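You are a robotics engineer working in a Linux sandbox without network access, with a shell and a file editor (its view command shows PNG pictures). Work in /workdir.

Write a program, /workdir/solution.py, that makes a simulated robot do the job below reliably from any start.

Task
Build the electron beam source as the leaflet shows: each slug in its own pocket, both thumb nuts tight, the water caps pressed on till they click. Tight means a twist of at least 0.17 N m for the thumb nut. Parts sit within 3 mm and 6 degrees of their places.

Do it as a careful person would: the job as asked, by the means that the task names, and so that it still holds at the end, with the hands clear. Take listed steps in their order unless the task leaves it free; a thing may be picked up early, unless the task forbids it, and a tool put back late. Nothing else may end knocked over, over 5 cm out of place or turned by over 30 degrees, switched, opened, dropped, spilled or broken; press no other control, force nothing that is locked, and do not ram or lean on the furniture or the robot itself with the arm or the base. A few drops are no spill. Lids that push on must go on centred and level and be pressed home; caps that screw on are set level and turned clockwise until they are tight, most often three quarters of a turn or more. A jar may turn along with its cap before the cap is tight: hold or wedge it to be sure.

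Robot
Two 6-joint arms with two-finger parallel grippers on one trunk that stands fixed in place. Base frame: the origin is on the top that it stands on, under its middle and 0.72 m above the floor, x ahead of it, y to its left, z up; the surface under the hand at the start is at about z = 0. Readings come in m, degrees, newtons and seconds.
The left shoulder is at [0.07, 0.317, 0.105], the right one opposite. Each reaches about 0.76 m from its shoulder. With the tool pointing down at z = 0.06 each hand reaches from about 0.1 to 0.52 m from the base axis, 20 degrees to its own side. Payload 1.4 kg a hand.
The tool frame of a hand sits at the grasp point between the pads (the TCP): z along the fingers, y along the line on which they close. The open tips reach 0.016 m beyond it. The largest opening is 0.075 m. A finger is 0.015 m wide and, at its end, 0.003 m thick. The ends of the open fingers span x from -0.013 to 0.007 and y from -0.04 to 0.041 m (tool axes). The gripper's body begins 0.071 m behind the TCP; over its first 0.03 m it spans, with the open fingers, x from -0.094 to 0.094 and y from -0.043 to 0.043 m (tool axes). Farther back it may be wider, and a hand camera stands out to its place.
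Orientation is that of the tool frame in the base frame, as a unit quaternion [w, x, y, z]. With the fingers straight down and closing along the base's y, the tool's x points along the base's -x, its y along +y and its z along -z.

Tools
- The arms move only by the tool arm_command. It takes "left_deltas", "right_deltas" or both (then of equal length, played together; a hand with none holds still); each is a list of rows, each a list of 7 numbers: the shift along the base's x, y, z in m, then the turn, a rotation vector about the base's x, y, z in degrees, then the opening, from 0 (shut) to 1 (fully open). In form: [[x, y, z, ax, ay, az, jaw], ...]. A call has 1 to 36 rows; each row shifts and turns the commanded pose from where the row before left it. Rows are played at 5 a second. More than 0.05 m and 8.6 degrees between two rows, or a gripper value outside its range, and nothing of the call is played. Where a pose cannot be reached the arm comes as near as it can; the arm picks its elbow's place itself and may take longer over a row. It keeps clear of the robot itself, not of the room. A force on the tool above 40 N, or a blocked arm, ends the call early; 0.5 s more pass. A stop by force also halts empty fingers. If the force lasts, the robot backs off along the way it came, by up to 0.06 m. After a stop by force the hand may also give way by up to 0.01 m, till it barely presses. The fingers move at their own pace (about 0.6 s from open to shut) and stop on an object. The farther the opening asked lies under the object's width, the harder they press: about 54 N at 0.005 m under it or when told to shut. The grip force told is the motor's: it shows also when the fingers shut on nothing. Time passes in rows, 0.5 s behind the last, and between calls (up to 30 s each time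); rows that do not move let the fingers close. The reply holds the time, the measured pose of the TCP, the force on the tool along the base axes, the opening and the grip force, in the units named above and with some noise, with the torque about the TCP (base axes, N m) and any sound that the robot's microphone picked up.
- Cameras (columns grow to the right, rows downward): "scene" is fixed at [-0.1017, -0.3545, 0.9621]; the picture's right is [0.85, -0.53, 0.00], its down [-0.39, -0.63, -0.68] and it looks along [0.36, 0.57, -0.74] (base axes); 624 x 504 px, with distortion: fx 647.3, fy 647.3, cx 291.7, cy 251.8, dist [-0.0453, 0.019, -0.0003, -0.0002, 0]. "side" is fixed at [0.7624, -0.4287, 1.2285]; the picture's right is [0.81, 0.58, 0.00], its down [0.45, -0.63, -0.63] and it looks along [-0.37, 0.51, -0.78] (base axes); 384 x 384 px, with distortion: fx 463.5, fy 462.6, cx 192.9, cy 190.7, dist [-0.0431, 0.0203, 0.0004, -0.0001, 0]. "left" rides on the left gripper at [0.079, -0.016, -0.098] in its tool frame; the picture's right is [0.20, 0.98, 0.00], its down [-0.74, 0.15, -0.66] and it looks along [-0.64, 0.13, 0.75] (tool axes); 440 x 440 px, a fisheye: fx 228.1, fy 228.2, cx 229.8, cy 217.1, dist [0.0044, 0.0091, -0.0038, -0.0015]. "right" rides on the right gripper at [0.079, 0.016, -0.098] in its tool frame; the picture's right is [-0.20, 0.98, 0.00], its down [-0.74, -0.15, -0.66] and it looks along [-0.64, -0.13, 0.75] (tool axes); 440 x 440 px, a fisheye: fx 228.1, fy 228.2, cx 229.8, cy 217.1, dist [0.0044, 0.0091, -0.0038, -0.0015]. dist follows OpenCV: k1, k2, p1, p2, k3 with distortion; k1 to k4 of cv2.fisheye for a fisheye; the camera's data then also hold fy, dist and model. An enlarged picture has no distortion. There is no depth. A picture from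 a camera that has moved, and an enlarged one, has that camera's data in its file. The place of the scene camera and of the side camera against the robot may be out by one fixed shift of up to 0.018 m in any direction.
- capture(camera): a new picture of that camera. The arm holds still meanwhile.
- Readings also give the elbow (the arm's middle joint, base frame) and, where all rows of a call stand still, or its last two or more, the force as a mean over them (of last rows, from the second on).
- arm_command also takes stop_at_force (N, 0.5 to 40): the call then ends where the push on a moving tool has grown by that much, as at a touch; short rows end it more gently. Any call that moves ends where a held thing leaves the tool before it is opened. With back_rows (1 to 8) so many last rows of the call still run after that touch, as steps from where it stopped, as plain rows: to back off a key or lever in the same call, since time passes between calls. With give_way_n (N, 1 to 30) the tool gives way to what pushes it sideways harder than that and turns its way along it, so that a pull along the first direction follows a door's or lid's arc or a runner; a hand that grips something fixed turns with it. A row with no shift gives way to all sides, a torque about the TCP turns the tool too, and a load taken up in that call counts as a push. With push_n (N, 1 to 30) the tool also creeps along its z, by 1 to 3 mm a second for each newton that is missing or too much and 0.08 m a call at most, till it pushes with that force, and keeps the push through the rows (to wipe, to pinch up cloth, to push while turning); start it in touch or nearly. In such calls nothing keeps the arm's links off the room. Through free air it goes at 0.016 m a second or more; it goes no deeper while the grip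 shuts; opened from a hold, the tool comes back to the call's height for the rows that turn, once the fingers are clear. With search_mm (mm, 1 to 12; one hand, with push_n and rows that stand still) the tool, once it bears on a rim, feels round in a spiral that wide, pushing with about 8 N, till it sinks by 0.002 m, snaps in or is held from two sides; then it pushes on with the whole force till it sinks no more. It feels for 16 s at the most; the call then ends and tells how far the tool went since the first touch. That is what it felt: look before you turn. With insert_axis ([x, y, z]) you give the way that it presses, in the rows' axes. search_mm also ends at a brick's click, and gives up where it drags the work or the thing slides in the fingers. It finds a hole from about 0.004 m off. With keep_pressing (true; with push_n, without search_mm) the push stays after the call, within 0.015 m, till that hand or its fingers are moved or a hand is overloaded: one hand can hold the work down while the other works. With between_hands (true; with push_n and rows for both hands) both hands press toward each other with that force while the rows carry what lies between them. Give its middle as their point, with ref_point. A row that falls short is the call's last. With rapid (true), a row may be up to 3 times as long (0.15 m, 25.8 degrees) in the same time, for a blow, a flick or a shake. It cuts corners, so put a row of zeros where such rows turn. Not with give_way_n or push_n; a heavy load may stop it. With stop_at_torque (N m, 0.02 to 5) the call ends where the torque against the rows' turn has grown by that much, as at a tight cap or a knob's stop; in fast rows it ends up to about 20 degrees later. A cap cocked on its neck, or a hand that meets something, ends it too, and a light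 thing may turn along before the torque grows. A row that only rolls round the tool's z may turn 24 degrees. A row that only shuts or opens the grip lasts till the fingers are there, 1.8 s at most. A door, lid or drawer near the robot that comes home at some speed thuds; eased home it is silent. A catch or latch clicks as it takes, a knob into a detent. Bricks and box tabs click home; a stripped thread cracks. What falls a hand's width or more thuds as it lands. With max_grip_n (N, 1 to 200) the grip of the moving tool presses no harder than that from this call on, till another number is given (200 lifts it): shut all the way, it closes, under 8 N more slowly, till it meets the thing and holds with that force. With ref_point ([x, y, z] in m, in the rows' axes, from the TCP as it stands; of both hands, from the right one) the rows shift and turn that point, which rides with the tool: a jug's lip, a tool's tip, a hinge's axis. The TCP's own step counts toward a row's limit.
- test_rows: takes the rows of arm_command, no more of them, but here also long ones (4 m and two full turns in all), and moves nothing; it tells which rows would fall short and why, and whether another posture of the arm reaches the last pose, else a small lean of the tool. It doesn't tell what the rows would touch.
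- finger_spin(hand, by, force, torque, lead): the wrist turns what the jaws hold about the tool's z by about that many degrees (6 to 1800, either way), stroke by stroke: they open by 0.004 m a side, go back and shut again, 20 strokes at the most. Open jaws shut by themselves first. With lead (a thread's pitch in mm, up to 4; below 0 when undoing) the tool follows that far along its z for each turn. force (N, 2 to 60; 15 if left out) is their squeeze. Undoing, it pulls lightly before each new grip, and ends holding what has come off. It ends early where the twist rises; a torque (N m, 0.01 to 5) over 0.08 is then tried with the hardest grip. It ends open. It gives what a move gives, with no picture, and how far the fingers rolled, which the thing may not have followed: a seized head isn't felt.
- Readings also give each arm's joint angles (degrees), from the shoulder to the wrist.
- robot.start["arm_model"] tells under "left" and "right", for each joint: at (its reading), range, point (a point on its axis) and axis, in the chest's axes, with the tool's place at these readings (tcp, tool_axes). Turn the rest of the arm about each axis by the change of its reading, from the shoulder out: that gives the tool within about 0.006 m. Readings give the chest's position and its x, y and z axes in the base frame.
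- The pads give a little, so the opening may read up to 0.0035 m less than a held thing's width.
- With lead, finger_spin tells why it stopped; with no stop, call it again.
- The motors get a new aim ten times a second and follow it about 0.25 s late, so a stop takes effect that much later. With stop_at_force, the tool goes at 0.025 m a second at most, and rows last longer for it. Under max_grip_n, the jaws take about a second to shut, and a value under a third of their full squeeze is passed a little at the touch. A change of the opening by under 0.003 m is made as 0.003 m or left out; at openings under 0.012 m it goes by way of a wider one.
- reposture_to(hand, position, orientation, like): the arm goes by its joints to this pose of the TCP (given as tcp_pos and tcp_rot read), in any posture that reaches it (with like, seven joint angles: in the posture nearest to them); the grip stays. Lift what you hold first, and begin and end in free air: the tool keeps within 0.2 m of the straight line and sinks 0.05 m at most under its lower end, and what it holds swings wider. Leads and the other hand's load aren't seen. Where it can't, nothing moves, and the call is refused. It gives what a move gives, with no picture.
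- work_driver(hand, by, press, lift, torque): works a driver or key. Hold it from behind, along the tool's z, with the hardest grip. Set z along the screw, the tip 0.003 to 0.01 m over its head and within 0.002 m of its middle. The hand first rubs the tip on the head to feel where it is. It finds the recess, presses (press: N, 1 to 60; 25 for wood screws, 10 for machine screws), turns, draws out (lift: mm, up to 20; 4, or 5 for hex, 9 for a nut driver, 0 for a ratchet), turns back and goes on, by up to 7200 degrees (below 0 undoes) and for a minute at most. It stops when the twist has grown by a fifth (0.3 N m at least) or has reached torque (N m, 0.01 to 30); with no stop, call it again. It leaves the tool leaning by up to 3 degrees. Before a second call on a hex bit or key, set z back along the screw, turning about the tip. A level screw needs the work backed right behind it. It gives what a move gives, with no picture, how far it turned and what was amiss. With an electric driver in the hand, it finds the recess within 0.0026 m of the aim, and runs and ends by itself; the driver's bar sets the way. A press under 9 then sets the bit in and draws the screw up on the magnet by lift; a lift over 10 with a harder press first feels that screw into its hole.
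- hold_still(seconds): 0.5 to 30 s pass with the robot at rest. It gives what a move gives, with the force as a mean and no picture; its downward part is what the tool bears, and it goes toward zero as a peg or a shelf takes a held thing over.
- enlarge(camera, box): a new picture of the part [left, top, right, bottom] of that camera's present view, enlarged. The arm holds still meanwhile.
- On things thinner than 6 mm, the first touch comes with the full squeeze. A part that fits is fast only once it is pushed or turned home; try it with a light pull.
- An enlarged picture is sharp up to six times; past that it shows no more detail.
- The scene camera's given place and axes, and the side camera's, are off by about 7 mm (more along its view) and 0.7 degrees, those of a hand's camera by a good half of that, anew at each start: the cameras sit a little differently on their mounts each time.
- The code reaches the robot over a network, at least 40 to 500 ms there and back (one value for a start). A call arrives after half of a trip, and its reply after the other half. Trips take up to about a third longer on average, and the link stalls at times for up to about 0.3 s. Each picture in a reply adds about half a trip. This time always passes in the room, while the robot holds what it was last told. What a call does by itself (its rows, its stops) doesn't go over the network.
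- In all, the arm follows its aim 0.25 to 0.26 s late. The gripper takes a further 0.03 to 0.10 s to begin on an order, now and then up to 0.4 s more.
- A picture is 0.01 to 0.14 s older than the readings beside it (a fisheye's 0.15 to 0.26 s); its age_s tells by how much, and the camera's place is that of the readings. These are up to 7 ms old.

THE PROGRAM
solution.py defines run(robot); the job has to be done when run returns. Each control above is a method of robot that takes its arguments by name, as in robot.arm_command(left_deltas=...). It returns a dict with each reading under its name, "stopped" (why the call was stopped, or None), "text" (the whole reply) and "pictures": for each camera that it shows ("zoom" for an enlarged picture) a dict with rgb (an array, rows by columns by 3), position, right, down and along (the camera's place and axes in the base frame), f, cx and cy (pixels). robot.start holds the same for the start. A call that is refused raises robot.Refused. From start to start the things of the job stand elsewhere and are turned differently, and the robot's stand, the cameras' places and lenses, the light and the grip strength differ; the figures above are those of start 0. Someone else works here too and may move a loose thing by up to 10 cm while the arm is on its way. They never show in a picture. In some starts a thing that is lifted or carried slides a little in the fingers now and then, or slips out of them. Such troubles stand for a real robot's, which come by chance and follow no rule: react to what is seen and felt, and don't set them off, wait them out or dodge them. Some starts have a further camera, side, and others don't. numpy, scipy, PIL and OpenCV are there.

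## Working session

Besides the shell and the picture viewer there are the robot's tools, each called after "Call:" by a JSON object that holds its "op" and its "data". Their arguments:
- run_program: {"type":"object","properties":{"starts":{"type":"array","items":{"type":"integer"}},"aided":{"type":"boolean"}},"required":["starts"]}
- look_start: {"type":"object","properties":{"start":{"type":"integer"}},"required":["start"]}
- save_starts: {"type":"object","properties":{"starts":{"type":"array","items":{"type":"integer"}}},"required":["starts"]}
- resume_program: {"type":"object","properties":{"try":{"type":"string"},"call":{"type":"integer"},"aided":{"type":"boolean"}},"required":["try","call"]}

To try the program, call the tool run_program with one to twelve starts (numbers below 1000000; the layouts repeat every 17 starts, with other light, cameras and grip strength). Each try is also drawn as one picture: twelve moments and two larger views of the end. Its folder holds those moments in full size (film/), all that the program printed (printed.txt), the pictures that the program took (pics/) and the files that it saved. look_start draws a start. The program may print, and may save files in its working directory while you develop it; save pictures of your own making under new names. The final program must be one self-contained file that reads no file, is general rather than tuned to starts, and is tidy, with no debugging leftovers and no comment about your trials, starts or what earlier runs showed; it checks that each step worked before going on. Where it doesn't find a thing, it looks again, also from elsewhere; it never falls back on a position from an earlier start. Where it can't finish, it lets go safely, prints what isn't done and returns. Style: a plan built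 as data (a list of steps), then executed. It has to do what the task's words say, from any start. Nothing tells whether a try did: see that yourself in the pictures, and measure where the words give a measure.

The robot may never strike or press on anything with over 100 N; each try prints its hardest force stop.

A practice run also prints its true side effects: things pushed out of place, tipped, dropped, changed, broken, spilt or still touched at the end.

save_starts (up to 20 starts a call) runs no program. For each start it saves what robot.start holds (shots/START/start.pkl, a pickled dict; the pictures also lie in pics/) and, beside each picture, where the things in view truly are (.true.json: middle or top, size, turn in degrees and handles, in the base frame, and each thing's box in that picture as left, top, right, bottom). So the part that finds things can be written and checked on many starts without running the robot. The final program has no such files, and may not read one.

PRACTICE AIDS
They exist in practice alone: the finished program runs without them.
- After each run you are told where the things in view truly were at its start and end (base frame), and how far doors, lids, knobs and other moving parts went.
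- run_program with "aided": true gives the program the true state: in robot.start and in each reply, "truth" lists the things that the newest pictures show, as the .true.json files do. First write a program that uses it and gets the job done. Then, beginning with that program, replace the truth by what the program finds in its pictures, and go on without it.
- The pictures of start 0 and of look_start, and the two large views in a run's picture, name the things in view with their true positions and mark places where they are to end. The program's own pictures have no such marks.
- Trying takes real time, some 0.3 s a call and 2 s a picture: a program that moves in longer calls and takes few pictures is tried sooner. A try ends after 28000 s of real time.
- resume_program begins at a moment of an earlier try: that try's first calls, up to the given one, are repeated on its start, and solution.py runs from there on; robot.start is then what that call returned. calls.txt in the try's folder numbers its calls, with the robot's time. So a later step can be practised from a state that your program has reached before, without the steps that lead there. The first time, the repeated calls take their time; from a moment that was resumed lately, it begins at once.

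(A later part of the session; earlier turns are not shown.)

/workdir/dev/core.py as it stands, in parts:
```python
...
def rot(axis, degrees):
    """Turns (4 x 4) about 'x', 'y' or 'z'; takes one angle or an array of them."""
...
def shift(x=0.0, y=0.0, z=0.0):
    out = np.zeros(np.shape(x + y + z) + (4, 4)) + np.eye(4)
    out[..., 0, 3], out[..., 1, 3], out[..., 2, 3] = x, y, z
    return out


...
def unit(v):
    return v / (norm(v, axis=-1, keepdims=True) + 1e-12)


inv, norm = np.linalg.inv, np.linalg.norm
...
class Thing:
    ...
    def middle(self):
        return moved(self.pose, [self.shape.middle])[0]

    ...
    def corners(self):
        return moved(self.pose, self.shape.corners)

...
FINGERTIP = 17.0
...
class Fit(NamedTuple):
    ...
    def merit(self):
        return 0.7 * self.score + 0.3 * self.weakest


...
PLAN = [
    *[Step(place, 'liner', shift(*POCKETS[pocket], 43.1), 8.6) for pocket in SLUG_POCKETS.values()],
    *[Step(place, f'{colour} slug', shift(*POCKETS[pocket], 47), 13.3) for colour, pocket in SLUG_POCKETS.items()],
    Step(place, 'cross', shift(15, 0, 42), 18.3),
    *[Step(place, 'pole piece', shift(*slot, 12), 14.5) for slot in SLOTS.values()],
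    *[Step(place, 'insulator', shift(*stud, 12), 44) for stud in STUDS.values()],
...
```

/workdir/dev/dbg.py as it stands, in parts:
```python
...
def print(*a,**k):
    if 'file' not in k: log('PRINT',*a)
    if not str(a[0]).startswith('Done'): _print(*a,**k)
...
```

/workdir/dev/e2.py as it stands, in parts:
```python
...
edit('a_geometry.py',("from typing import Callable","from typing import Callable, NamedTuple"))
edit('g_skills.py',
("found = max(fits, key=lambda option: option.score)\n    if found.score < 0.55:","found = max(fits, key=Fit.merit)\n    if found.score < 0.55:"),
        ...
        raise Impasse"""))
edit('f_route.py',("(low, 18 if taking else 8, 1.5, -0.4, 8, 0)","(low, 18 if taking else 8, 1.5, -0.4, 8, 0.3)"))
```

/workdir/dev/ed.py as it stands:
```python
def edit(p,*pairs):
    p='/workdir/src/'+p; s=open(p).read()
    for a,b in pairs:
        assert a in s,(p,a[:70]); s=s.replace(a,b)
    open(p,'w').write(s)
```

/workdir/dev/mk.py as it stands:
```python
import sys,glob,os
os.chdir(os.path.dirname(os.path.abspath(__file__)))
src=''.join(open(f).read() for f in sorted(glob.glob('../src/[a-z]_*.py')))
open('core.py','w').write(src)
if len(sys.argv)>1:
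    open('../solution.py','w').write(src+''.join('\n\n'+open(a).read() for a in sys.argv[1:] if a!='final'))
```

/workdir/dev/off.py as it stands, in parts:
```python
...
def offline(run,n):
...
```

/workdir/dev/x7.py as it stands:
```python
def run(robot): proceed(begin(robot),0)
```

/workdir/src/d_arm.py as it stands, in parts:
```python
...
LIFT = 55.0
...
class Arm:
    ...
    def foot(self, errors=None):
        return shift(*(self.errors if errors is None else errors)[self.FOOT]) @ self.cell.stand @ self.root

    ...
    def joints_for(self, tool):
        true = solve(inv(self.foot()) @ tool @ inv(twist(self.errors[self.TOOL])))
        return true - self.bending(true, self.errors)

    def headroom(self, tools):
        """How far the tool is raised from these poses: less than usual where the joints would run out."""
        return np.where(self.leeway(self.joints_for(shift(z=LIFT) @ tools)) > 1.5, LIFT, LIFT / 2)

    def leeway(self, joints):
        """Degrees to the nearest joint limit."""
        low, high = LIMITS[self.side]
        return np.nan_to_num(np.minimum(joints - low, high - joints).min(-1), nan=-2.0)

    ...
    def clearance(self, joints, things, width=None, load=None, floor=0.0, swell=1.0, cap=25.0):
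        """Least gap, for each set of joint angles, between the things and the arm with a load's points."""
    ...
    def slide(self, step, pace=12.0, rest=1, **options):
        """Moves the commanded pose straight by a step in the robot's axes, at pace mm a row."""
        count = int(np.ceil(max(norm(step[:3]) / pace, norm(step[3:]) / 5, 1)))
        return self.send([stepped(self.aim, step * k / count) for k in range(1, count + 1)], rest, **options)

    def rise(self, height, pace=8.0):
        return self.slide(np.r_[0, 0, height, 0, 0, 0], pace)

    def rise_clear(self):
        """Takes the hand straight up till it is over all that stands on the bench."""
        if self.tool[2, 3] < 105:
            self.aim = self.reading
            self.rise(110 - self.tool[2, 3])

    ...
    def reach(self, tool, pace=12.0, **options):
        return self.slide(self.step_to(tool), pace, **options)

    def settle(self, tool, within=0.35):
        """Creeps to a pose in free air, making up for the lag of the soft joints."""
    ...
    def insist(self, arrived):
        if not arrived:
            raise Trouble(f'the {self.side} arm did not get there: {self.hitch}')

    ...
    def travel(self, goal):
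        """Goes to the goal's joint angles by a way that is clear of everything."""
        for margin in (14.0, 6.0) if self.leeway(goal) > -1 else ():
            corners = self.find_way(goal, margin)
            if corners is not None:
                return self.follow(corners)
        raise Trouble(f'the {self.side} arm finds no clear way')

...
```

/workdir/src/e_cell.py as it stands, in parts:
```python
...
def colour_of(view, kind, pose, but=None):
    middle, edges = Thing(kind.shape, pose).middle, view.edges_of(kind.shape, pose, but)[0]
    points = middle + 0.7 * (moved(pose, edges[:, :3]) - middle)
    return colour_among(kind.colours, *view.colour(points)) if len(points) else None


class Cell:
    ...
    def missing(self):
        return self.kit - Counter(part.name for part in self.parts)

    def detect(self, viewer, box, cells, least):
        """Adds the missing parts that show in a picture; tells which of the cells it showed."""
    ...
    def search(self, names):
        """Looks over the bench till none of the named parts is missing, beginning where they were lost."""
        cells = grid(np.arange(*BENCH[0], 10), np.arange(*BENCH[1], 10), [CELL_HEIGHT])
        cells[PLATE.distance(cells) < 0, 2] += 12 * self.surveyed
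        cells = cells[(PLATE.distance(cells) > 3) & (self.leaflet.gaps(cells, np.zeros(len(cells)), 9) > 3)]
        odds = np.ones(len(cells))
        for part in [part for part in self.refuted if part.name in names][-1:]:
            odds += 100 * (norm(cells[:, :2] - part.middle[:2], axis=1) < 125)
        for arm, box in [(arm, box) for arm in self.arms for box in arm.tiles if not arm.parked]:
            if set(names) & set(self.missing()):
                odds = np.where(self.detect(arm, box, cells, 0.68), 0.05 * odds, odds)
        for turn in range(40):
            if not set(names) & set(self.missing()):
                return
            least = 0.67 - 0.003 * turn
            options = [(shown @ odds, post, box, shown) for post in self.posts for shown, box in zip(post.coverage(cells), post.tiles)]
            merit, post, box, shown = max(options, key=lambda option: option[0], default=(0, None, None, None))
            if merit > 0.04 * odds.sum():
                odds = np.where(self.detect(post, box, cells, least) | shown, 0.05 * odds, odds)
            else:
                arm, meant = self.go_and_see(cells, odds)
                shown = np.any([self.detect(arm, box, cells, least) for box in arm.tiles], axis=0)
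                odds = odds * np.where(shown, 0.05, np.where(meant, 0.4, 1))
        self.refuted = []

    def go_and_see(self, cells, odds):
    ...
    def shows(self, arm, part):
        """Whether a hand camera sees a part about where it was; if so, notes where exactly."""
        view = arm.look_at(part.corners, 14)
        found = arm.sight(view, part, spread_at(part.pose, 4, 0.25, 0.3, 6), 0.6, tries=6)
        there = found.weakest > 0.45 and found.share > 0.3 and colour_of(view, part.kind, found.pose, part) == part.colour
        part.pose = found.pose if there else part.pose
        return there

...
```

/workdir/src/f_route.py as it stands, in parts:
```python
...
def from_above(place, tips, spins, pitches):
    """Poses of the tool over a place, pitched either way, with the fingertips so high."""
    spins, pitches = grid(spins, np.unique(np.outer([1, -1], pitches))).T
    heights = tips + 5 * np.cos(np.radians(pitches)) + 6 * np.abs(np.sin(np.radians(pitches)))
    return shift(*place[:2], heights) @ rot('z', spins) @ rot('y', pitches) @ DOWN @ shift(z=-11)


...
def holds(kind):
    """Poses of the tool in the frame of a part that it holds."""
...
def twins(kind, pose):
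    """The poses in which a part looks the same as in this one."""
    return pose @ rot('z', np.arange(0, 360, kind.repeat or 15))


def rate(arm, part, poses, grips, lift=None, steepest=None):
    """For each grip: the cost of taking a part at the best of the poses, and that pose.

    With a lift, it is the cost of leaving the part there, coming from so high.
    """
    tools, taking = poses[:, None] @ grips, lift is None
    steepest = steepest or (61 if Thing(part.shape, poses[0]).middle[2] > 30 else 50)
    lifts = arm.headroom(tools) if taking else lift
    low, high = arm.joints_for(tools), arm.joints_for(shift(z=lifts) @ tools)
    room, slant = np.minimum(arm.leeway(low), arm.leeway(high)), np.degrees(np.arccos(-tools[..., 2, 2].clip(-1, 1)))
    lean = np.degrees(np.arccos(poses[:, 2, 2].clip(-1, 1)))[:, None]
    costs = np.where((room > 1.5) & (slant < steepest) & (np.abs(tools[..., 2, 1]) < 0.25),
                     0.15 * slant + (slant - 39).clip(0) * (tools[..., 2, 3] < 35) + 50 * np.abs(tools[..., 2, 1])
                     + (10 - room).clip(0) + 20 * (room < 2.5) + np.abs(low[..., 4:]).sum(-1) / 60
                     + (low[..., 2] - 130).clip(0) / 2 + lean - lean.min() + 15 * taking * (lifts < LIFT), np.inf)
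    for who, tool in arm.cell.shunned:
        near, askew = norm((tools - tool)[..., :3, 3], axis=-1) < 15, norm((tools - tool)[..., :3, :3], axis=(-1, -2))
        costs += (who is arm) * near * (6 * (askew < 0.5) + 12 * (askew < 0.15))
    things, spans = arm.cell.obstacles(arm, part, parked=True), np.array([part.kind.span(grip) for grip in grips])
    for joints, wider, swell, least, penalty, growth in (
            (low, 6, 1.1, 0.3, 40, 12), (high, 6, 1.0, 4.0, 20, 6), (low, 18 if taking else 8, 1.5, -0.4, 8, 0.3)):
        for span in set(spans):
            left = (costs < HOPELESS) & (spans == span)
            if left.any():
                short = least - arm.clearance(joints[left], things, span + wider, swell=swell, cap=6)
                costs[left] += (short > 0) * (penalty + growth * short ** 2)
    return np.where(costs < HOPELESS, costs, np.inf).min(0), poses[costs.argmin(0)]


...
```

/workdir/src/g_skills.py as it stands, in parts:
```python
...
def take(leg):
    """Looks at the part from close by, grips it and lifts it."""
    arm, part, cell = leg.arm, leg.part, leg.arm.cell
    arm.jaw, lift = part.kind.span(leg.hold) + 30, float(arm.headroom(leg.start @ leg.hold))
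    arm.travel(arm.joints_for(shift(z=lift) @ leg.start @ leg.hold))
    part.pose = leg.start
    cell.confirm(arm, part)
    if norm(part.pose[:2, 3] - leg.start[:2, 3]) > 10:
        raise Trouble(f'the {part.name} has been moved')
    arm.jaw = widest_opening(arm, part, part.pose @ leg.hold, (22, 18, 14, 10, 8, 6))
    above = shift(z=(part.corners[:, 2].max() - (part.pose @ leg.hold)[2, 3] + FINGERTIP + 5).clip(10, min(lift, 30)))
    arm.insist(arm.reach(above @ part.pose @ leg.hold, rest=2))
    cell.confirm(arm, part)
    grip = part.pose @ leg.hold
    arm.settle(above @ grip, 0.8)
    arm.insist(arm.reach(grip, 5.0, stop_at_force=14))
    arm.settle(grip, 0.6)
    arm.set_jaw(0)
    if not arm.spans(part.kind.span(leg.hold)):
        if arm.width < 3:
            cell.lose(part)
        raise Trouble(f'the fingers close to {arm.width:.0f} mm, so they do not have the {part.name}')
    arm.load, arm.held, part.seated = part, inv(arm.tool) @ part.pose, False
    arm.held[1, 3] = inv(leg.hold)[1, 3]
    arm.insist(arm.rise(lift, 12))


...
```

```bash
cd /workdir/dev; cat > e1.py <<'E'
from ed import edit
edit('d_arm.py',
('''    def headroom(self, tools):
        """How far the tool is raised from these poses: less than usual where the joints would run out."""
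        return np.where(self.leeway(self.joints_for(shift(z=LIFT) @ tools)) > 1.5, LIFT, LIFT / 2)
''','''    def raised(self, tools, height):
        """Poses of the tool so much higher; close to the arm's pedestal they also draw away from it."""
        out = tools[..., :2, 3] - self.foot()[:2, 3]
        away = unit(out) * np.clip(125 - norm(out, axis=-1), 0, 0.5 * height)[..., None]
        return shift(away[..., 0], away[..., 1], height) @ tools

    def headroom(self, tools):
        """How far the tool is raised from these poses: less than usual where the joints would run out."""
        return np.where(self.leeway(self.joints_for(self.raised(tools, LIFT))) > 1.5, LIFT, LIFT / 2)
'''),
('''        return self.slide(np.r_[0, 0, height, 0, 0, 0], pace)
''','''        step = (self.raised(self.tool, height) - self.tool)[:3, 3] @ self.cell.stand[:3, :3]
        return self.slide(np.r_[step, 0, 0, 0], pace)
'''),
('''"""Takes the hand straight up till''','''"""Takes the hand up till'''))
edit('f_route.py',
("arm.joints_for(shift(z=lifts) @ tools)","arm.joints_for(arm.raised(tools, lifts))"))
edit('g_skills.py',
("arm.travel(arm.joints_for(shift(z=lift) @ leg.start @ leg.hold))","arm.travel(arm.joints_for(arm.raised(leg.start @ leg.hold, lift)))"),
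("""    above = shift(z=(part.corners[:, 2].max() - (part.pose @ leg.hold)[2, 3] + FINGERTIP + 5).clip(10, min(lift, 30)))
    arm.insist(arm.reach(above @ part.pose @ leg.hold, rest=2))
""","""    above = (part.corners[:, 2].max() - (part.pose @ leg.hold)[2, 3] + FINGERTIP + 5).clip(10, min(lift, 30))
    arm.insist(arm.reach(arm.raised(part.pose @ leg.hold, above), rest=2))
"""),
("arm.settle(above @ grip, 0.8)","arm.settle(arm.raised(grip, above), 0.8)"))
edit('e_cell.py',
("""        there = found.weakest > 0.45 and found.share > 0.3 and colour_of(view, part.kind, found.pose, part) == part.colour
""","""        beyond_doubt = len(part.kind.colours) < 2 and found.merit() > 0.75
        there = (found.weakest > 0.45 and found.share > 0.3
                 and (beyond_doubt or colour_of(view, part.kind, found.pose, part) == part.colour))
"""),
("""        odds = np.ones(len(cells))
        for part in [part for part in self.refuted if part.name in names][-1:]:
            odds += 100 * (norm(cells[:, :2] - part.middle[:2], axis=1) < 125)
        for arm, box in [(arm, box) for arm in self.arms for box in arm.tiles if not arm.parked]:
            if set(names) & set(self.missing()):
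                odds = np.where(self.detect(arm, box, cells, 0.68), 0.05 * odds, odds)
        for turn in range(40):
            if not set(names) & set(self.missing()):
                return
""",'''        lost = [part.middle[:2] for part in self.refuted if part.name in names][-3:]
        near = np.any([norm(cells[:, :2] - place, axis=1) < 140 for place in lost], axis=0)
        if near.any():
            self.comb(names, cells[near], 6)
        self.comb(names, cells, 40)
        if set(names) & set(self.missing()):
            self.refuted = []

    def comb(self, names, cells, turns):
        """Looks at the cells, each time with the camera that sees the most of those still open."""
        odds = np.ones(len(cells))
        for arm, box in [(arm, box) for arm in self.arms for box in arm.tiles if not arm.parked]:
            if set(names) & set(self.missing()):
                odds = np.where(self.detect(arm, box, cells, 0.68), 0.05 * odds, odds)
        for turn in range(turns):
            if not set(names) & set(self.missing()):
                return
'''),
("""                odds = odds * np.where(shown, 0.05, np.where(meant, 0.4, 1))
        self.refuted = []
""","""                odds = odds * np.where(shown, 0.05, np.where(meant, 0.4, 1))
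"""))
E
python e1.py; python mk.py dbg.py x7.py; cat > t44.py <<'E'
from off import *
cell=offline('036_start66',541); step=PLAN[16]; part=[p for p in cell.parts if p.name==step.part and not p.seated][0]
G=np.vstack([holds(part.kind)[:11],from_above([4,0],3.5,(0,),[38,45])])
for x in (-203,-208,-212):
  part.pose[0,3]=x
  for arm in cell.arms:
    c,P=rate(arm,part,twins(part.kind,part.pose),G); print(x,arm.side,norm((part.pose-arm.foot())[:2,3]).round(),c.round())
    if arm.side=='right':
        for g in G[[0,1,2,11,12,13,14]]:
            J=arm.joints_for(part.pose@rot('z',np.arange(0,360,3))@g); J=J[arm.leeway(J)>1]; cl=arm.clearance(J,[],31,floor=-50)
            print('  ',cl.max().round(1),J[cl.argmax()].round(),end='')
        print()
print(cell.arms[1].parking)
E
python t44.py
```

```text
-203 left 615.0 [inf inf inf inf inf inf inf inf inf inf inf inf inf inf inf]
-203 right 90.0 [inf inf inf inf inf inf 41. 27. 22. 28. inf inf inf 28. inf]
   -96.0 [-81. -52. 161.  85.  43. 109.]   -95.6 [ 42. -70. 161.  76. -35. -65.]   -90.6 [ 19. -65. 159.  68. -23. -49.]   -96.1 [-78. -64. 162.  85.  45.  93.]   -95.6 [ 38. -68. 161.  74. -35. -64.]   14.1 [-31.  16. 133.  70.   9. -12.]   16.3 [-26.  25. 128.  74.   8.  -8.]
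-208 left 615.0 [inf inf inf inf inf inf inf inf inf inf inf inf inf inf inf]
-208 right 85.0 [inf inf inf inf inf inf inf 74. 30. 30. inf inf inf 29. inf]Traceback (most recent call last):
  File "/workdir/dev/t44.py", line 10, in <module>
    J=arm.joints_for(part.pose@rot('z',np.arange(0,360,3))@g); J=J[arm.leeway(J)>1]; cl=arm.clearance(J,[],31,floor=-50)
                                                                                        ~~~~~~~~~~~~~^^^^^^^^^^^^^^^^^^^
  File "/workdir/dev/core.py", line 929, in clearance
    return np.minimum(gaps.reshape(len(middles), -1).min(1), own)
                      ~~~~~~~~~~~~^^^^^^^^^^^^^^^^^^
ValueError: cannot reshape array of size 0 into shape (0,newaxis)
```

```bash
cd /workdir/dev; python mk.py dbg.py x7.py; ls -la ../solution.py; wc -l ../src/*.py; ls ../runs | tail -5; df -h /workdir | tail -1
```

```text
-rw-r--r-- 1 agent agent 107747 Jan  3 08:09 ../solution.py
   307 ../src/a_geometry.py
   222 ../src/b_models.py
   201 ../src/c_vision.py
   443 ../src/d_arm.py
   326 ../src/e_cell.py
   133 ../src/f_route.py
   315 ../src/g_skills.py
    35 ../src/h_plan.py
    78 ../src/i_run.py
  2060 total
036_start66
036_start67
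036_start68
036_start69
037_start66
/dev/vda        252G  6.1G   76G   8% /
```

Call:
{"op": "run_program", "data": {"starts": [66,83,81,100]}}

```text
start 66: the program ran to its end; ended at 1321 s after 909 calls; force stops 0; side effects: none; picture: runs/038_start66/film.png
truly, at the start (base frame, m): crucible liner middle [0.509, 0.411, 0.009], turned 78.0 degrees; copper slug middle [0.058, 0.099, 0.012], turned 33.0 degrees; crucible liner middle [0.176, -0.05, 0.009], turned -87.0 degrees; alumina slug middle [0.381, 0.344, 0.012], turned -77.0 degrees; crucible liner middle [0.277, 0.341, 0.009], turned 109.0 degrees; nitride slug middle [0.133, 0.403, 0.012], turned -151.0 degrees; crucible liner middle [0.487, 0.114, 0.009], turned -107.0 degrees; chromia slug middle [0.439, 0.334, 0.012], turned 110.0 degrees; divider cross middle [0.352, 0.176, 0.026], turned -55.0 degrees; pole piece middle [0.455, -0.155, 0.038], turned -90.0 degrees; pole piece middle [0.455, -0.225, 0.038], turned 90.0 degrees; ceramic insulator middle [0.506, -0.298, 0.009], turned 122.0 degrees; ceramic insulator middle [0.183, -0.225, 0.009], turned -136.0 degrees; emitter block middle [0.372, -0.363, 0.007], turned 177.0 degrees; thumb nut middle [0.349, -0.3, 0.007], turned -64.0 degrees; thumb nut middle [0.142, -0.308, 0.007], turned -13.0 degrees
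truly, at the end (base frame, m): crucible liner middle [0.335, 0.05, 0.052], turned -58.0 degrees; copper slug middle [0.335, 0.051, 0.059], turned -69.0 degrees; crucible liner middle [0.384, 0.05, 0.052], turned -46.0 degrees; alumina slug middle [0.334, 0.001, 0.059], turned -129.0 degrees; crucible liner middle [0.335, 0.0, 0.052], turned 48.0 degrees; nitride slug middle [0.385, -0.001, 0.059], turned -72.0 degrees; crucible liner middle [0.384, 0.0, 0.052], turned -129.0 degrees; chromia slug middle [0.383, 0.05, 0.059], turned 69.0 degrees; divider cross middle [0.36, 0.024, 0.068], turned -90.0 degrees; pole piece middle [0.36, 0.11, 0.045], turned -90.0 degrees; pole piece middle [0.36, -0.06, 0.045], turned -90.0 degrees; ceramic insulator middle [0.252, 0.051, 0.021], turned -178.0 degrees; ceramic insulator middle [0.252, -0.001, 0.021], turned -44.0 degrees; emitter block middle [0.252, 0.026, 0.037], turned -90.0 degrees; thumb nut middle [0.252, 0.051, 0.051], turned 161.0 degrees; thumb nut middle [0.252, -0.001, 0.051], turned -131.0 degrees
missing {} leaflet [194.7 105.1   0.    0.    0.   -3. ]
all done
cpu 97 calls 909

start 83: the program ran to its end; ended at 1551 s after 947 calls; force stops 0; side effects: none; picture: runs/038_start83/film.png
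truly, at the start (base frame, m): crucible liner middle [0.509, 0.411, 0.009], turned 78.0 degrees; copper slug middle [0.058, 0.099, 0.012], turned 33.0 degrees; crucible liner middle [0.176, -0.05, 0.009], turned -87.0 degrees; alumina slug middle [0.381, 0.344, 0.012], turned -77.0 degrees; crucible liner middle [0.277, 0.341, 0.009], turned 109.0 degrees; nitride slug middle [0.133, 0.403, 0.012], turned -151.0 degrees; crucible liner middle [0.487, 0.114, 0.009], turned -107.0 degrees; chromia slug middle [0.439, 0.334, 0.012], turned 110.0 degrees; divider cross middle [0.352, 0.176, 0.026], turned -55.0 degrees; pole piece middle [0.455, -0.155, 0.038], turned -90.0 degrees; pole piece middle [0.455, -0.225, 0.038], turned 90.0 degrees; ceramic insulator middle [0.506, -0.298, 0.009], turned 122.0 degrees; ceramic insulator middle [0.183, -0.225, 0.009], turned -136.0 degrees; emitter block middle [0.372, -0.363, 0.007], turned 177.0 degrees; thumb nut middle [0.349, -0.3, 0.007], turned -64.0 degrees; thumb nut middle [0.142, -0.308, 0.007], turned -13.0 degrees
truly, at the end (base frame, m): crucible liner middle [0.335, 0.051, 0.051], turned 49.0 degrees; copper slug middle [0.335, 0.049, 0.059], turned 138.0 degrees; crucible liner middle [0.384, 0.0, 0.052], turned -99.0 degrees; alumina slug middle [0.335, 0.0, 0.059], turned -142.0 degrees; crucible liner middle [0.384, 0.05, 0.052], turned 66.0 degrees; nitride slug middle [0.385, -0.001, 0.059], turned -78.0 degrees; crucible liner middle [0.335, 0.0, 0.052], turned -125.0 degrees; chromia slug middle [0.384, 0.051, 0.059], turned 71.0 degrees; divider cross middle [0.359, 0.024, 0.068], turned -90.0 degrees; pole piece middle [0.36, 0.11, 0.045], turned -90.0 degrees; pole piece middle [0.36, -0.06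, 0.045], turned -90.0 degrees; ceramic insulator middle [0.252, 0.051, 0.021], turned -170.0 degrees; emitter block middle [0.252, 0.024, 0.037], turned -90.0 degrees; thumb nut middle [0.252, 0.051, 0.051], turned -96.0 degrees; thumb nut middle [0.252, -0.001, 0.051], turned -123.0 degrees; water cap middle [0.445, 0.06, 0.051], turned 119.0 degrees
missing {} leaflet [195.3 103.9   0.    0.    0.   -3.2]
all done
cpu 97 calls 947

start 81: the program ran to its end; ended at 1700 s after 988 calls; force stops 0; side effects: none; picture: runs/038_start81/film.png
truly, at the start (base frame, m): crucible liner middle [0.132, -0.22, 0.009], turned -68.0 degrees; copper slug middle [0.141, 0.222, 0.012], turned 171.0 degrees; crucible liner middle [0.306, 0.291, 0.009], turned -124.0 degrees; alumina slug middle [0.124, 0.07, 0.012], turned -77.0 degrees; crucible liner middle [0.258, 0.083, 0.009], turned -154.0 degrees; nitride slug middle [0.094, 0.146, 0.012], turned 88.0 degrees; crucible liner middle [0.46, 0.207, 0.009], turned 161.0 degrees; chromia slug middle [0.237, 0.217, 0.012], turned 20.0 degrees; divider cross middle [0.405, 0.075, 0.026], turned -119.0 degrees; pole piece middle [0.405, -0.255, 0.038], turned -90.0 degrees; pole piece middle [0.405, -0.325, 0.038], turned 90.0 degrees; ceramic insulator middle [0.506, -0.373, 0.009], turned -39.0 degrees; ceramic insulator middle [0.333, -0.244, 0.009], turned -175.0 degrees; emitter block middle [0.29, -0.403, 0.007], turned 163.0 degrees; thumb nut middle [0.228, -0.217, 0.007], turned 100.0 degrees; thumb nut middle [0.441, -0.19, 0.007], turned -134.0 degrees
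truly, at the end (base frame, m): crucible liner middle [0.285, -0.051, 0.052], turned 84.0 degrees; copper slug middle [0.285, -0.049, 0.059], turned -156.0 degrees; crucible liner middle [0.335, -0.049, 0.052], turned 71.0 degrees; alumina slug middle [0.284, -0.1, 0.059], turned -94.0 degrees; crucible liner middle [0.334, -0.1, 0.052], turned 176.0 degrees; nitride slug middle [0.334, -0.1, 0.059], turned 20.0 degrees; crucible liner middle [0.285, -0.099, 0.051], turned 115.0 degrees; chromia slug middle [0.335, -0.049, 0.059], turned -117.0 degrees; divider cross middle [0.309, -0.075, 0.068], turned 180.0 degrees; pole piece middle [0.31, 0.01, 0.045], turned -90.0 degrees; pole piece middle [0.31, -0.16, 0.045], turned -90.0 degrees; ceramic insulator middle [0.202, -0.101, 0.021], turned 18.0 degrees; ceramic insulator middle [0.202, -0.049, 0.021], turned -65.0 degrees; emitter block middle [0.202, -0.075, 0.037], turned -91.0 degrees; thumb nut middle [0.202, -0.049, 0.051], turned -158.0 degrees; thumb nut middle [0.202, -0.101, 0.051], turned 23.0 degrees
missing {} leaflet [233.6 -12.5   0.    0.    0.    2.4]
Trouble: the right arm did not get there: row 2 (row 2: the arm would meet the robot's body; short by 0.004 m and 0.0 degrees)
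Trouble: the nut is not where it was
all done
cpu 118 calls 988

start 100: the program ran to its end; ended at 1710 s after 915 calls; force stops 0; side effects: none; picture: runs/038_start100/film.png
truly, at the start (base frame, m): crucible liner middle [0.509, 0.411, 0.009], turned 78.0 degrees; copper slug middle [0.058, 0.099, 0.012], turned 33.0 degrees; crucible liner middle [0.176, -0.05, 0.009], turned -87.0 degrees; alumina slug middle [0.381, 0.344, 0.012], turned -77.0 degrees; crucible liner middle [0.277, 0.341, 0.009], turned 109.0 degrees; nitride slug middle [0.133, 0.403, 0.012], turned -151.0 degrees; crucible liner middle [0.487, 0.114, 0.009], turned -107.0 degrees; chromia slug middle [0.439, 0.334, 0.012], turned 110.0 degrees; divider cross middle [0.352, 0.176, 0.026], turned -55.0 degrees; pole piece middle [0.455, -0.155, 0.038], turned -90.0 degrees; pole piece middle [0.455, -0.225, 0.038], turned 90.0 degrees; ceramic insulator middle [0.506, -0.298, 0.009], turned 122.0 degrees; ceramic insulator middle [0.183, -0.225, 0.009], turned -136.0 degrees; emitter block middle [0.372, -0.363, 0.007], turned 177.0 degrees; thumb nut middle [0.349, -0.3, 0.007], turned -64.0 degrees; thumb nut middle [0.142, -0.308, 0.007], turned -13.0 degrees
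truly, at the end (base frame, m): crucible liner middle [0.335, 0.051, 0.052], turned -56.0 degrees; copper slug middle [0.336, 0.051, 0.059], turned -68.0 degrees; crucible liner middle [0.384, -0.001, 0.052], turned -99.0 degrees; alumina slug middle [0.334, 0.001, 0.059], turned -132.0 degrees; crucible liner middle [0.384, 0.05, 0.051], turned 66.0 degrees; nitride slug middle [0.385, -0.001, 0.059], turned -70.0 degrees; crucible liner middle [0.335, 0.0, 0.051], turned -136.0 degrees; chromia slug middle [0.383, 0.051, 0.059], turned 73.0 degrees; divider cross middle [0.359, 0.024, 0.068], turned -90.0 degrees; pole piece middle [0.36, 0.11, 0.045], turned -90.0 degrees; pole piece middle [0.36, -0.06, 0.045], turned -90.0 degrees; ceramic insulator middle [0.252, 0.051, 0.021], turned -177.0 degrees; ceramic insulator middle [0.252, -0.001, 0.021], turned 12.0 degrees; emitter block middle [0.252, 0.025, 0.037], turned -90.0 degrees; thumb nut middle [0.252, 0.051, 0.051], turned -100.0 degrees; thumb nut middle [0.252, -0.001, 0.051], turned -130.0 degrees
missing {} leaflet [196.  103.7   0.    0.    0.   -3.3]
Trouble: the insulator is not where it was
all done
cpu 91 calls 915
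```

View /workdir/runs/038_start83/film.png

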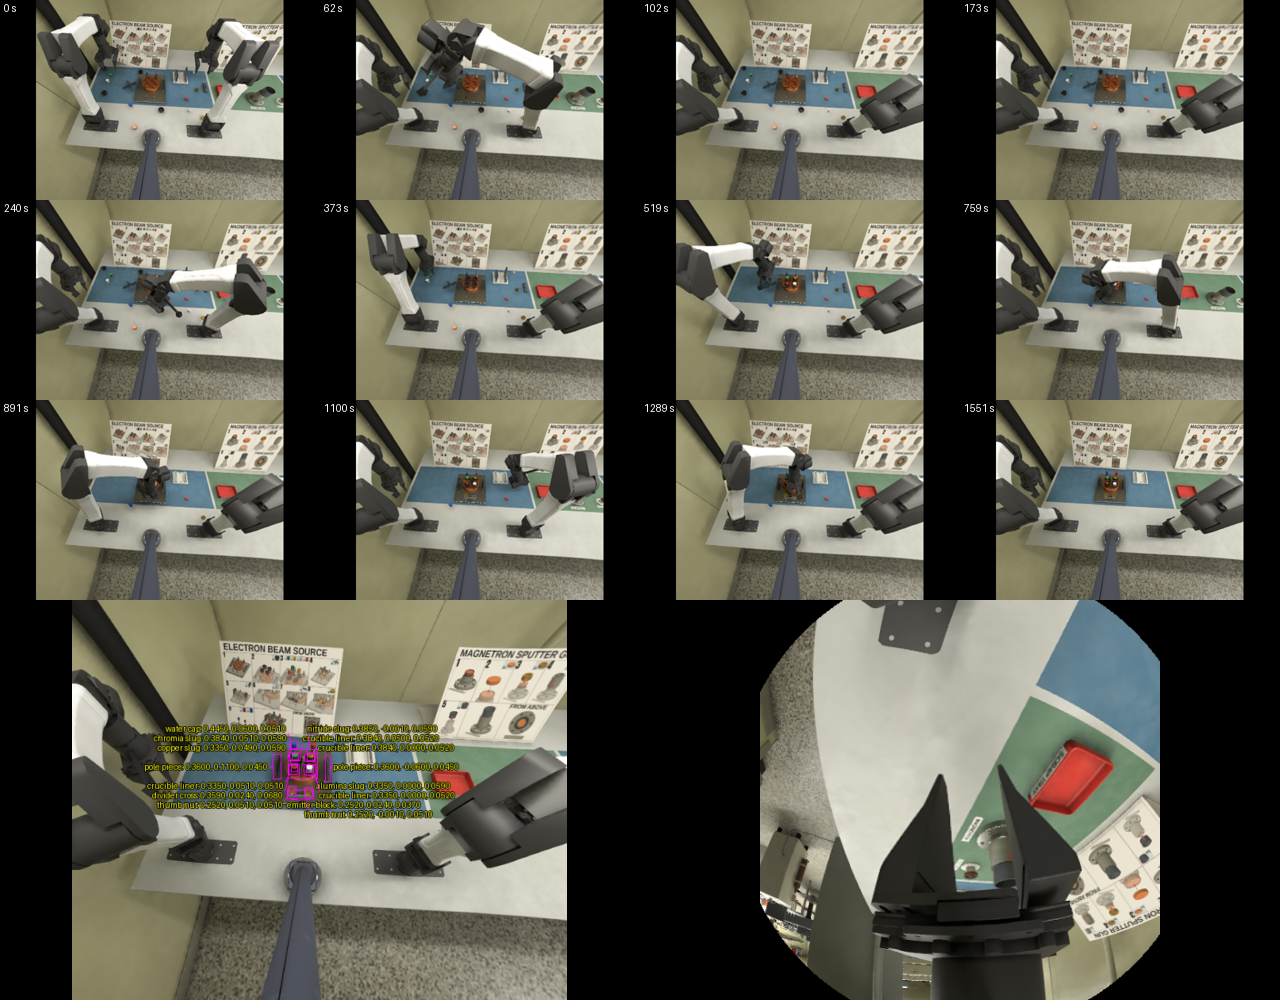

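```bash
cd /workdir; grep -l leant runs/038*/log.txt; grep -n "meet the robot" runs/038*/log.txt | head; ls runs/038_start81 | head -20; cat dev/mk.py
```

```text
runs/038_start81/log.txt:89:[209 t398] TEXT {} right hand out of reach, approached as far as the arm can: row 2 (row 2: the arm would meet the robot's body; short by 0.004 m and 0.0 degrees)
runs/038_start81/log.txt:90:[209 t398] PRINT Trouble: the right arm did not get there: row 2 (row 2: the arm would meet the robot's body; short by 0.004 m and 0.0 degrees)
calls.txt
d.pkl
film
film.png
log.txt
pics
printed.txt
solution.py
state_108.pkl
state_146.pkl
state_174.pkl
state_205.pkl
state_209.pkl
state_243.pkl
state_280.pkl
state_311.pkl
state_343.pkl
state_371.pkl
state_410.pkl
state_445.pkl
import sys,glob,os
os.chdir(os.path.dirname(os.path.abspath(__file__)))
src=''.join(open(f).read() for f in sorted(glob.glob('../src/[a-z]_*.py')))
open('core.py','w').write(src)
if len(sys.argv)>1:
    open('../solution.py','w').write(src+''.join('\n\n'+open(a).read() for a in sys.argv[1:] if a!='final'))
```

```bash
cd /workdir/dev; cp -r ../src ../src_bak5; python mk.py final; cat > unused.py <<'E'
import ast,collections,re
s=open('/workdir/solution.py').read(); t=ast.parse(s)
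loads=collections.Counter()
for n in ast.walk(t):
    if isinstance(n,ast.Name) and isinstance(n.ctx,ast.Load): loads[n.id]+=1
    if isinstance(n,ast.Attribute) and isinstance(n.ctx,ast.Load): loads[n.attr]+=1
for n in t.body:
    names=[]
    if isinstance(n,(ast.Import,ast.ImportFrom)): names=[(a.asname or a.name).split('.')[0] for a in n.names]
    elif isinstance(n,ast.FunctionDef): names=[n.name]
    elif isinstance(n,ast.ClassDef):
        names=[n.name]+[m.name for m in n.body if isinstance(m,ast.FunctionDef) and not m.name.startswith('__')]+[m.target.id for m in n.body if isinstance(m,ast.AnnAssign)]
    elif isinstance(n,ast.Assign): names=[x.id for tg in n.targets for x in ast.walk(tg) if isinstance(x,ast.Name)]
    for k in names:
        if not loads[k]: print('unused',k)
for n in ast.walk(t):
    if isinstance(n,ast.Attribute) and isinstance(n.ctx,ast.Store) and not loads[n.attr]: print('attr unused',n.attr,n.lineno)
    if isinstance(n,ast.FunctionDef):
        L={x.id for x in ast.walk(n) if isinstance(x,ast.Name) and isinstance(x.ctx,ast.Load)}
        S={x.id for x in ast.walk(n) if isinstance(x,ast.Name) and isinstance(x.ctx,ast.Store)}|{a.arg for a in n.args.args+n.args.kwonlyargs}
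        u=[x for x in S-L if x not in('_','self')]
        if u: print('local unused',n.name,u)
import builtins,symtable
g=set(dir(builtins))
st=symtable.symtable(s,'s','exec'); g|={x.get_name() for x in st.get_symbols() if x.is_assigned() or x.is_imported() or x.is_namespace()}
def walk(tb):
    for x in tb.get_symbols():
        if x.is_global() and x.get_name() not in g: print('undefined',x.get_name(),tb.get_name())
    for c in tb.get_children(): walk(c)
walk(st)
print(max(map(len,s.splitlines())), len(s.splitlines()))
print(re.findall(r'open\(|pickle|np\.load|imread|imwrite|time\.sleep',s))
E
python unused.py; cat ../src/h_plan.py ../src/i_run.py
```

```text
local unused release ['cell']
local unused edges ['eye']
local unused edges ['eye']
137 2060
[]


# ------------------------------------------------------------------------------------------- plan

@dataclass(frozen=True, eq=False)
class Step:
    skill: Callable
    part: str
    seat: np.ndarray       # the part's pose when the step is done
    depth: float = 0.0     # how far it goes down from where it can first touch
    proud: float = 0.0     # how much of that is left when it has merely been set on
    slant: float = 35.0    # how far the hand may lean meanwhile

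    @property
    def lift(self):
        return max(self.depth + 15, LIFT - self.seat[2, 3])

    def __str__(self):
        x, y = self.seat[:2, 3]
        return f'{self.skill.__name__.replace("_", " ")} the {self.part} at x {x:.0f}, y {y:.0f} mm on the plate'


SLUG_POCKETS = {'green': (1, 1), 'yellow': (1, -1), 'white': (-1, -1), 'orange': (-1, 1)}
PLAN = [
    *[Step(place, 'liner', shift(*POCKETS[pocket], 43.1), 8.6) for pocket in SLUG_POCKETS.values()],
    *[Step(place, f'{colour} slug', shift(*POCKETS[pocket], 47), 13.3) for colour, pocket in SLUG_POCKETS.items()],
    Step(place, 'cross', shift(15, 0, 42), 18.3),
    *[Step(place, 'pole piece', shift(*slot, 12), 14.5) for slot in SLOTS.values()],
    *[Step(place, 'insulator', shift(*stud, 12), 44) for stud in STUDS.values()],
    Step(place, 'emitter', shift(-93, 0, 30) @ rot('z', 90), 26),
    *[step for stud in STUDS.values() for step in (Step(place, 'nut', shift(*stud, 50.1), 6, slant=12),
                                                   Step(tighten, 'nut', shift(*stud, 44)))],
    Step(press_on, 'blue cap', shift(*NIPPLES[1], 39.8), 17.2, proud=4, slant=60),
    Step(press_on, 'red cap', shift(*NIPPLES[-1], 39.8), 17.2, proud=4, slant=60)]
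KIT = [step.part for step in PLAN if step.skill is not tighten]


# ---------------------------------------------------------------------------------- carrying it out

def survey(cell):
    """Finds the plate, the arms' errors, the leaflet and the parts."""
    if cell.stand is None:
        cell.place_cameras()
    for arm in cell.arms:
        if arm.parking is None:
            cell.calibrate(arm)
            cell.find_leaflet(arm)
            cell.park(arm)
    cell.search(cell.kit)
    cell.surveyed = True


def get_clear(arm):
    """Gets a hand up and clear after a trouble, and notes if it has lost its load."""
    if arm.load and not arm.holds_load():
        arm.load.pose = arm.tool @ arm.held
        arm.cell.lose(arm.load)
        arm.load = None
    if not arm.load and arm.width < 60:
        arm.set_jaw(arm.width + 8)
    arm.rise_clear()


def recover(cell):
    """Finds out after a trouble what the hands still hold, and how."""
    for arm in cell.arms if cell.stand is not None else []:
        get_clear(arm)
        if arm.load and not inspect_load(arm):
            put_aside(arm)


def persist(cell, action, *arguments, tries=14):
    """Tries an action till it works, each time from where things then are; tells whether it did."""
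    used = 0
    while used < tries:
        cell.attempt = None
        try:
            if used:
                recover(cell)
            action(cell, *arguments)
            return True
        except (Trouble, ValueError, cell.robot.Refused) as trouble:
            print(f'Trouble: {trouble}')
            cell.shunned += [cell.attempt] if cell.attempt else []
            used += getattr(trouble, 'weight', 1)
    return False


def wind_up(cell, arm):
    """Leaves on the bench what a hand still holds, and folds the arm away."""
    get_clear(arm)
    if arm.load:
        put_aside(arm)
    cell.park(arm)


def release(cell, arm):
    """Lowers a held part straight down till it bears, and lets go of it."""
    if arm.load:
        arm.slide(np.r_[0, 0, -moved(arm.tool, arm.load_points())[:, 2].min() - 3, 0, 0, 0], 4.0, stop_at_force=10)
        let_go(arm, LIFT)


def run(robot):
    cell, to_do = Cell(robot, KIT), list(PLAN)
    if persist(cell, survey, tries=4):
        while to_do and persist(cell, to_do[0].skill, to_do[0]):
            print(f'Done: {to_do.pop(0)}')
    for arm in cell.arms if cell.stand is not None else []:
        if not persist(cell, wind_up, arm, tries=3):
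            persist(cell, release, arm, tries=2)
    for step in to_do:
        print(f'Not done: {step}')
```

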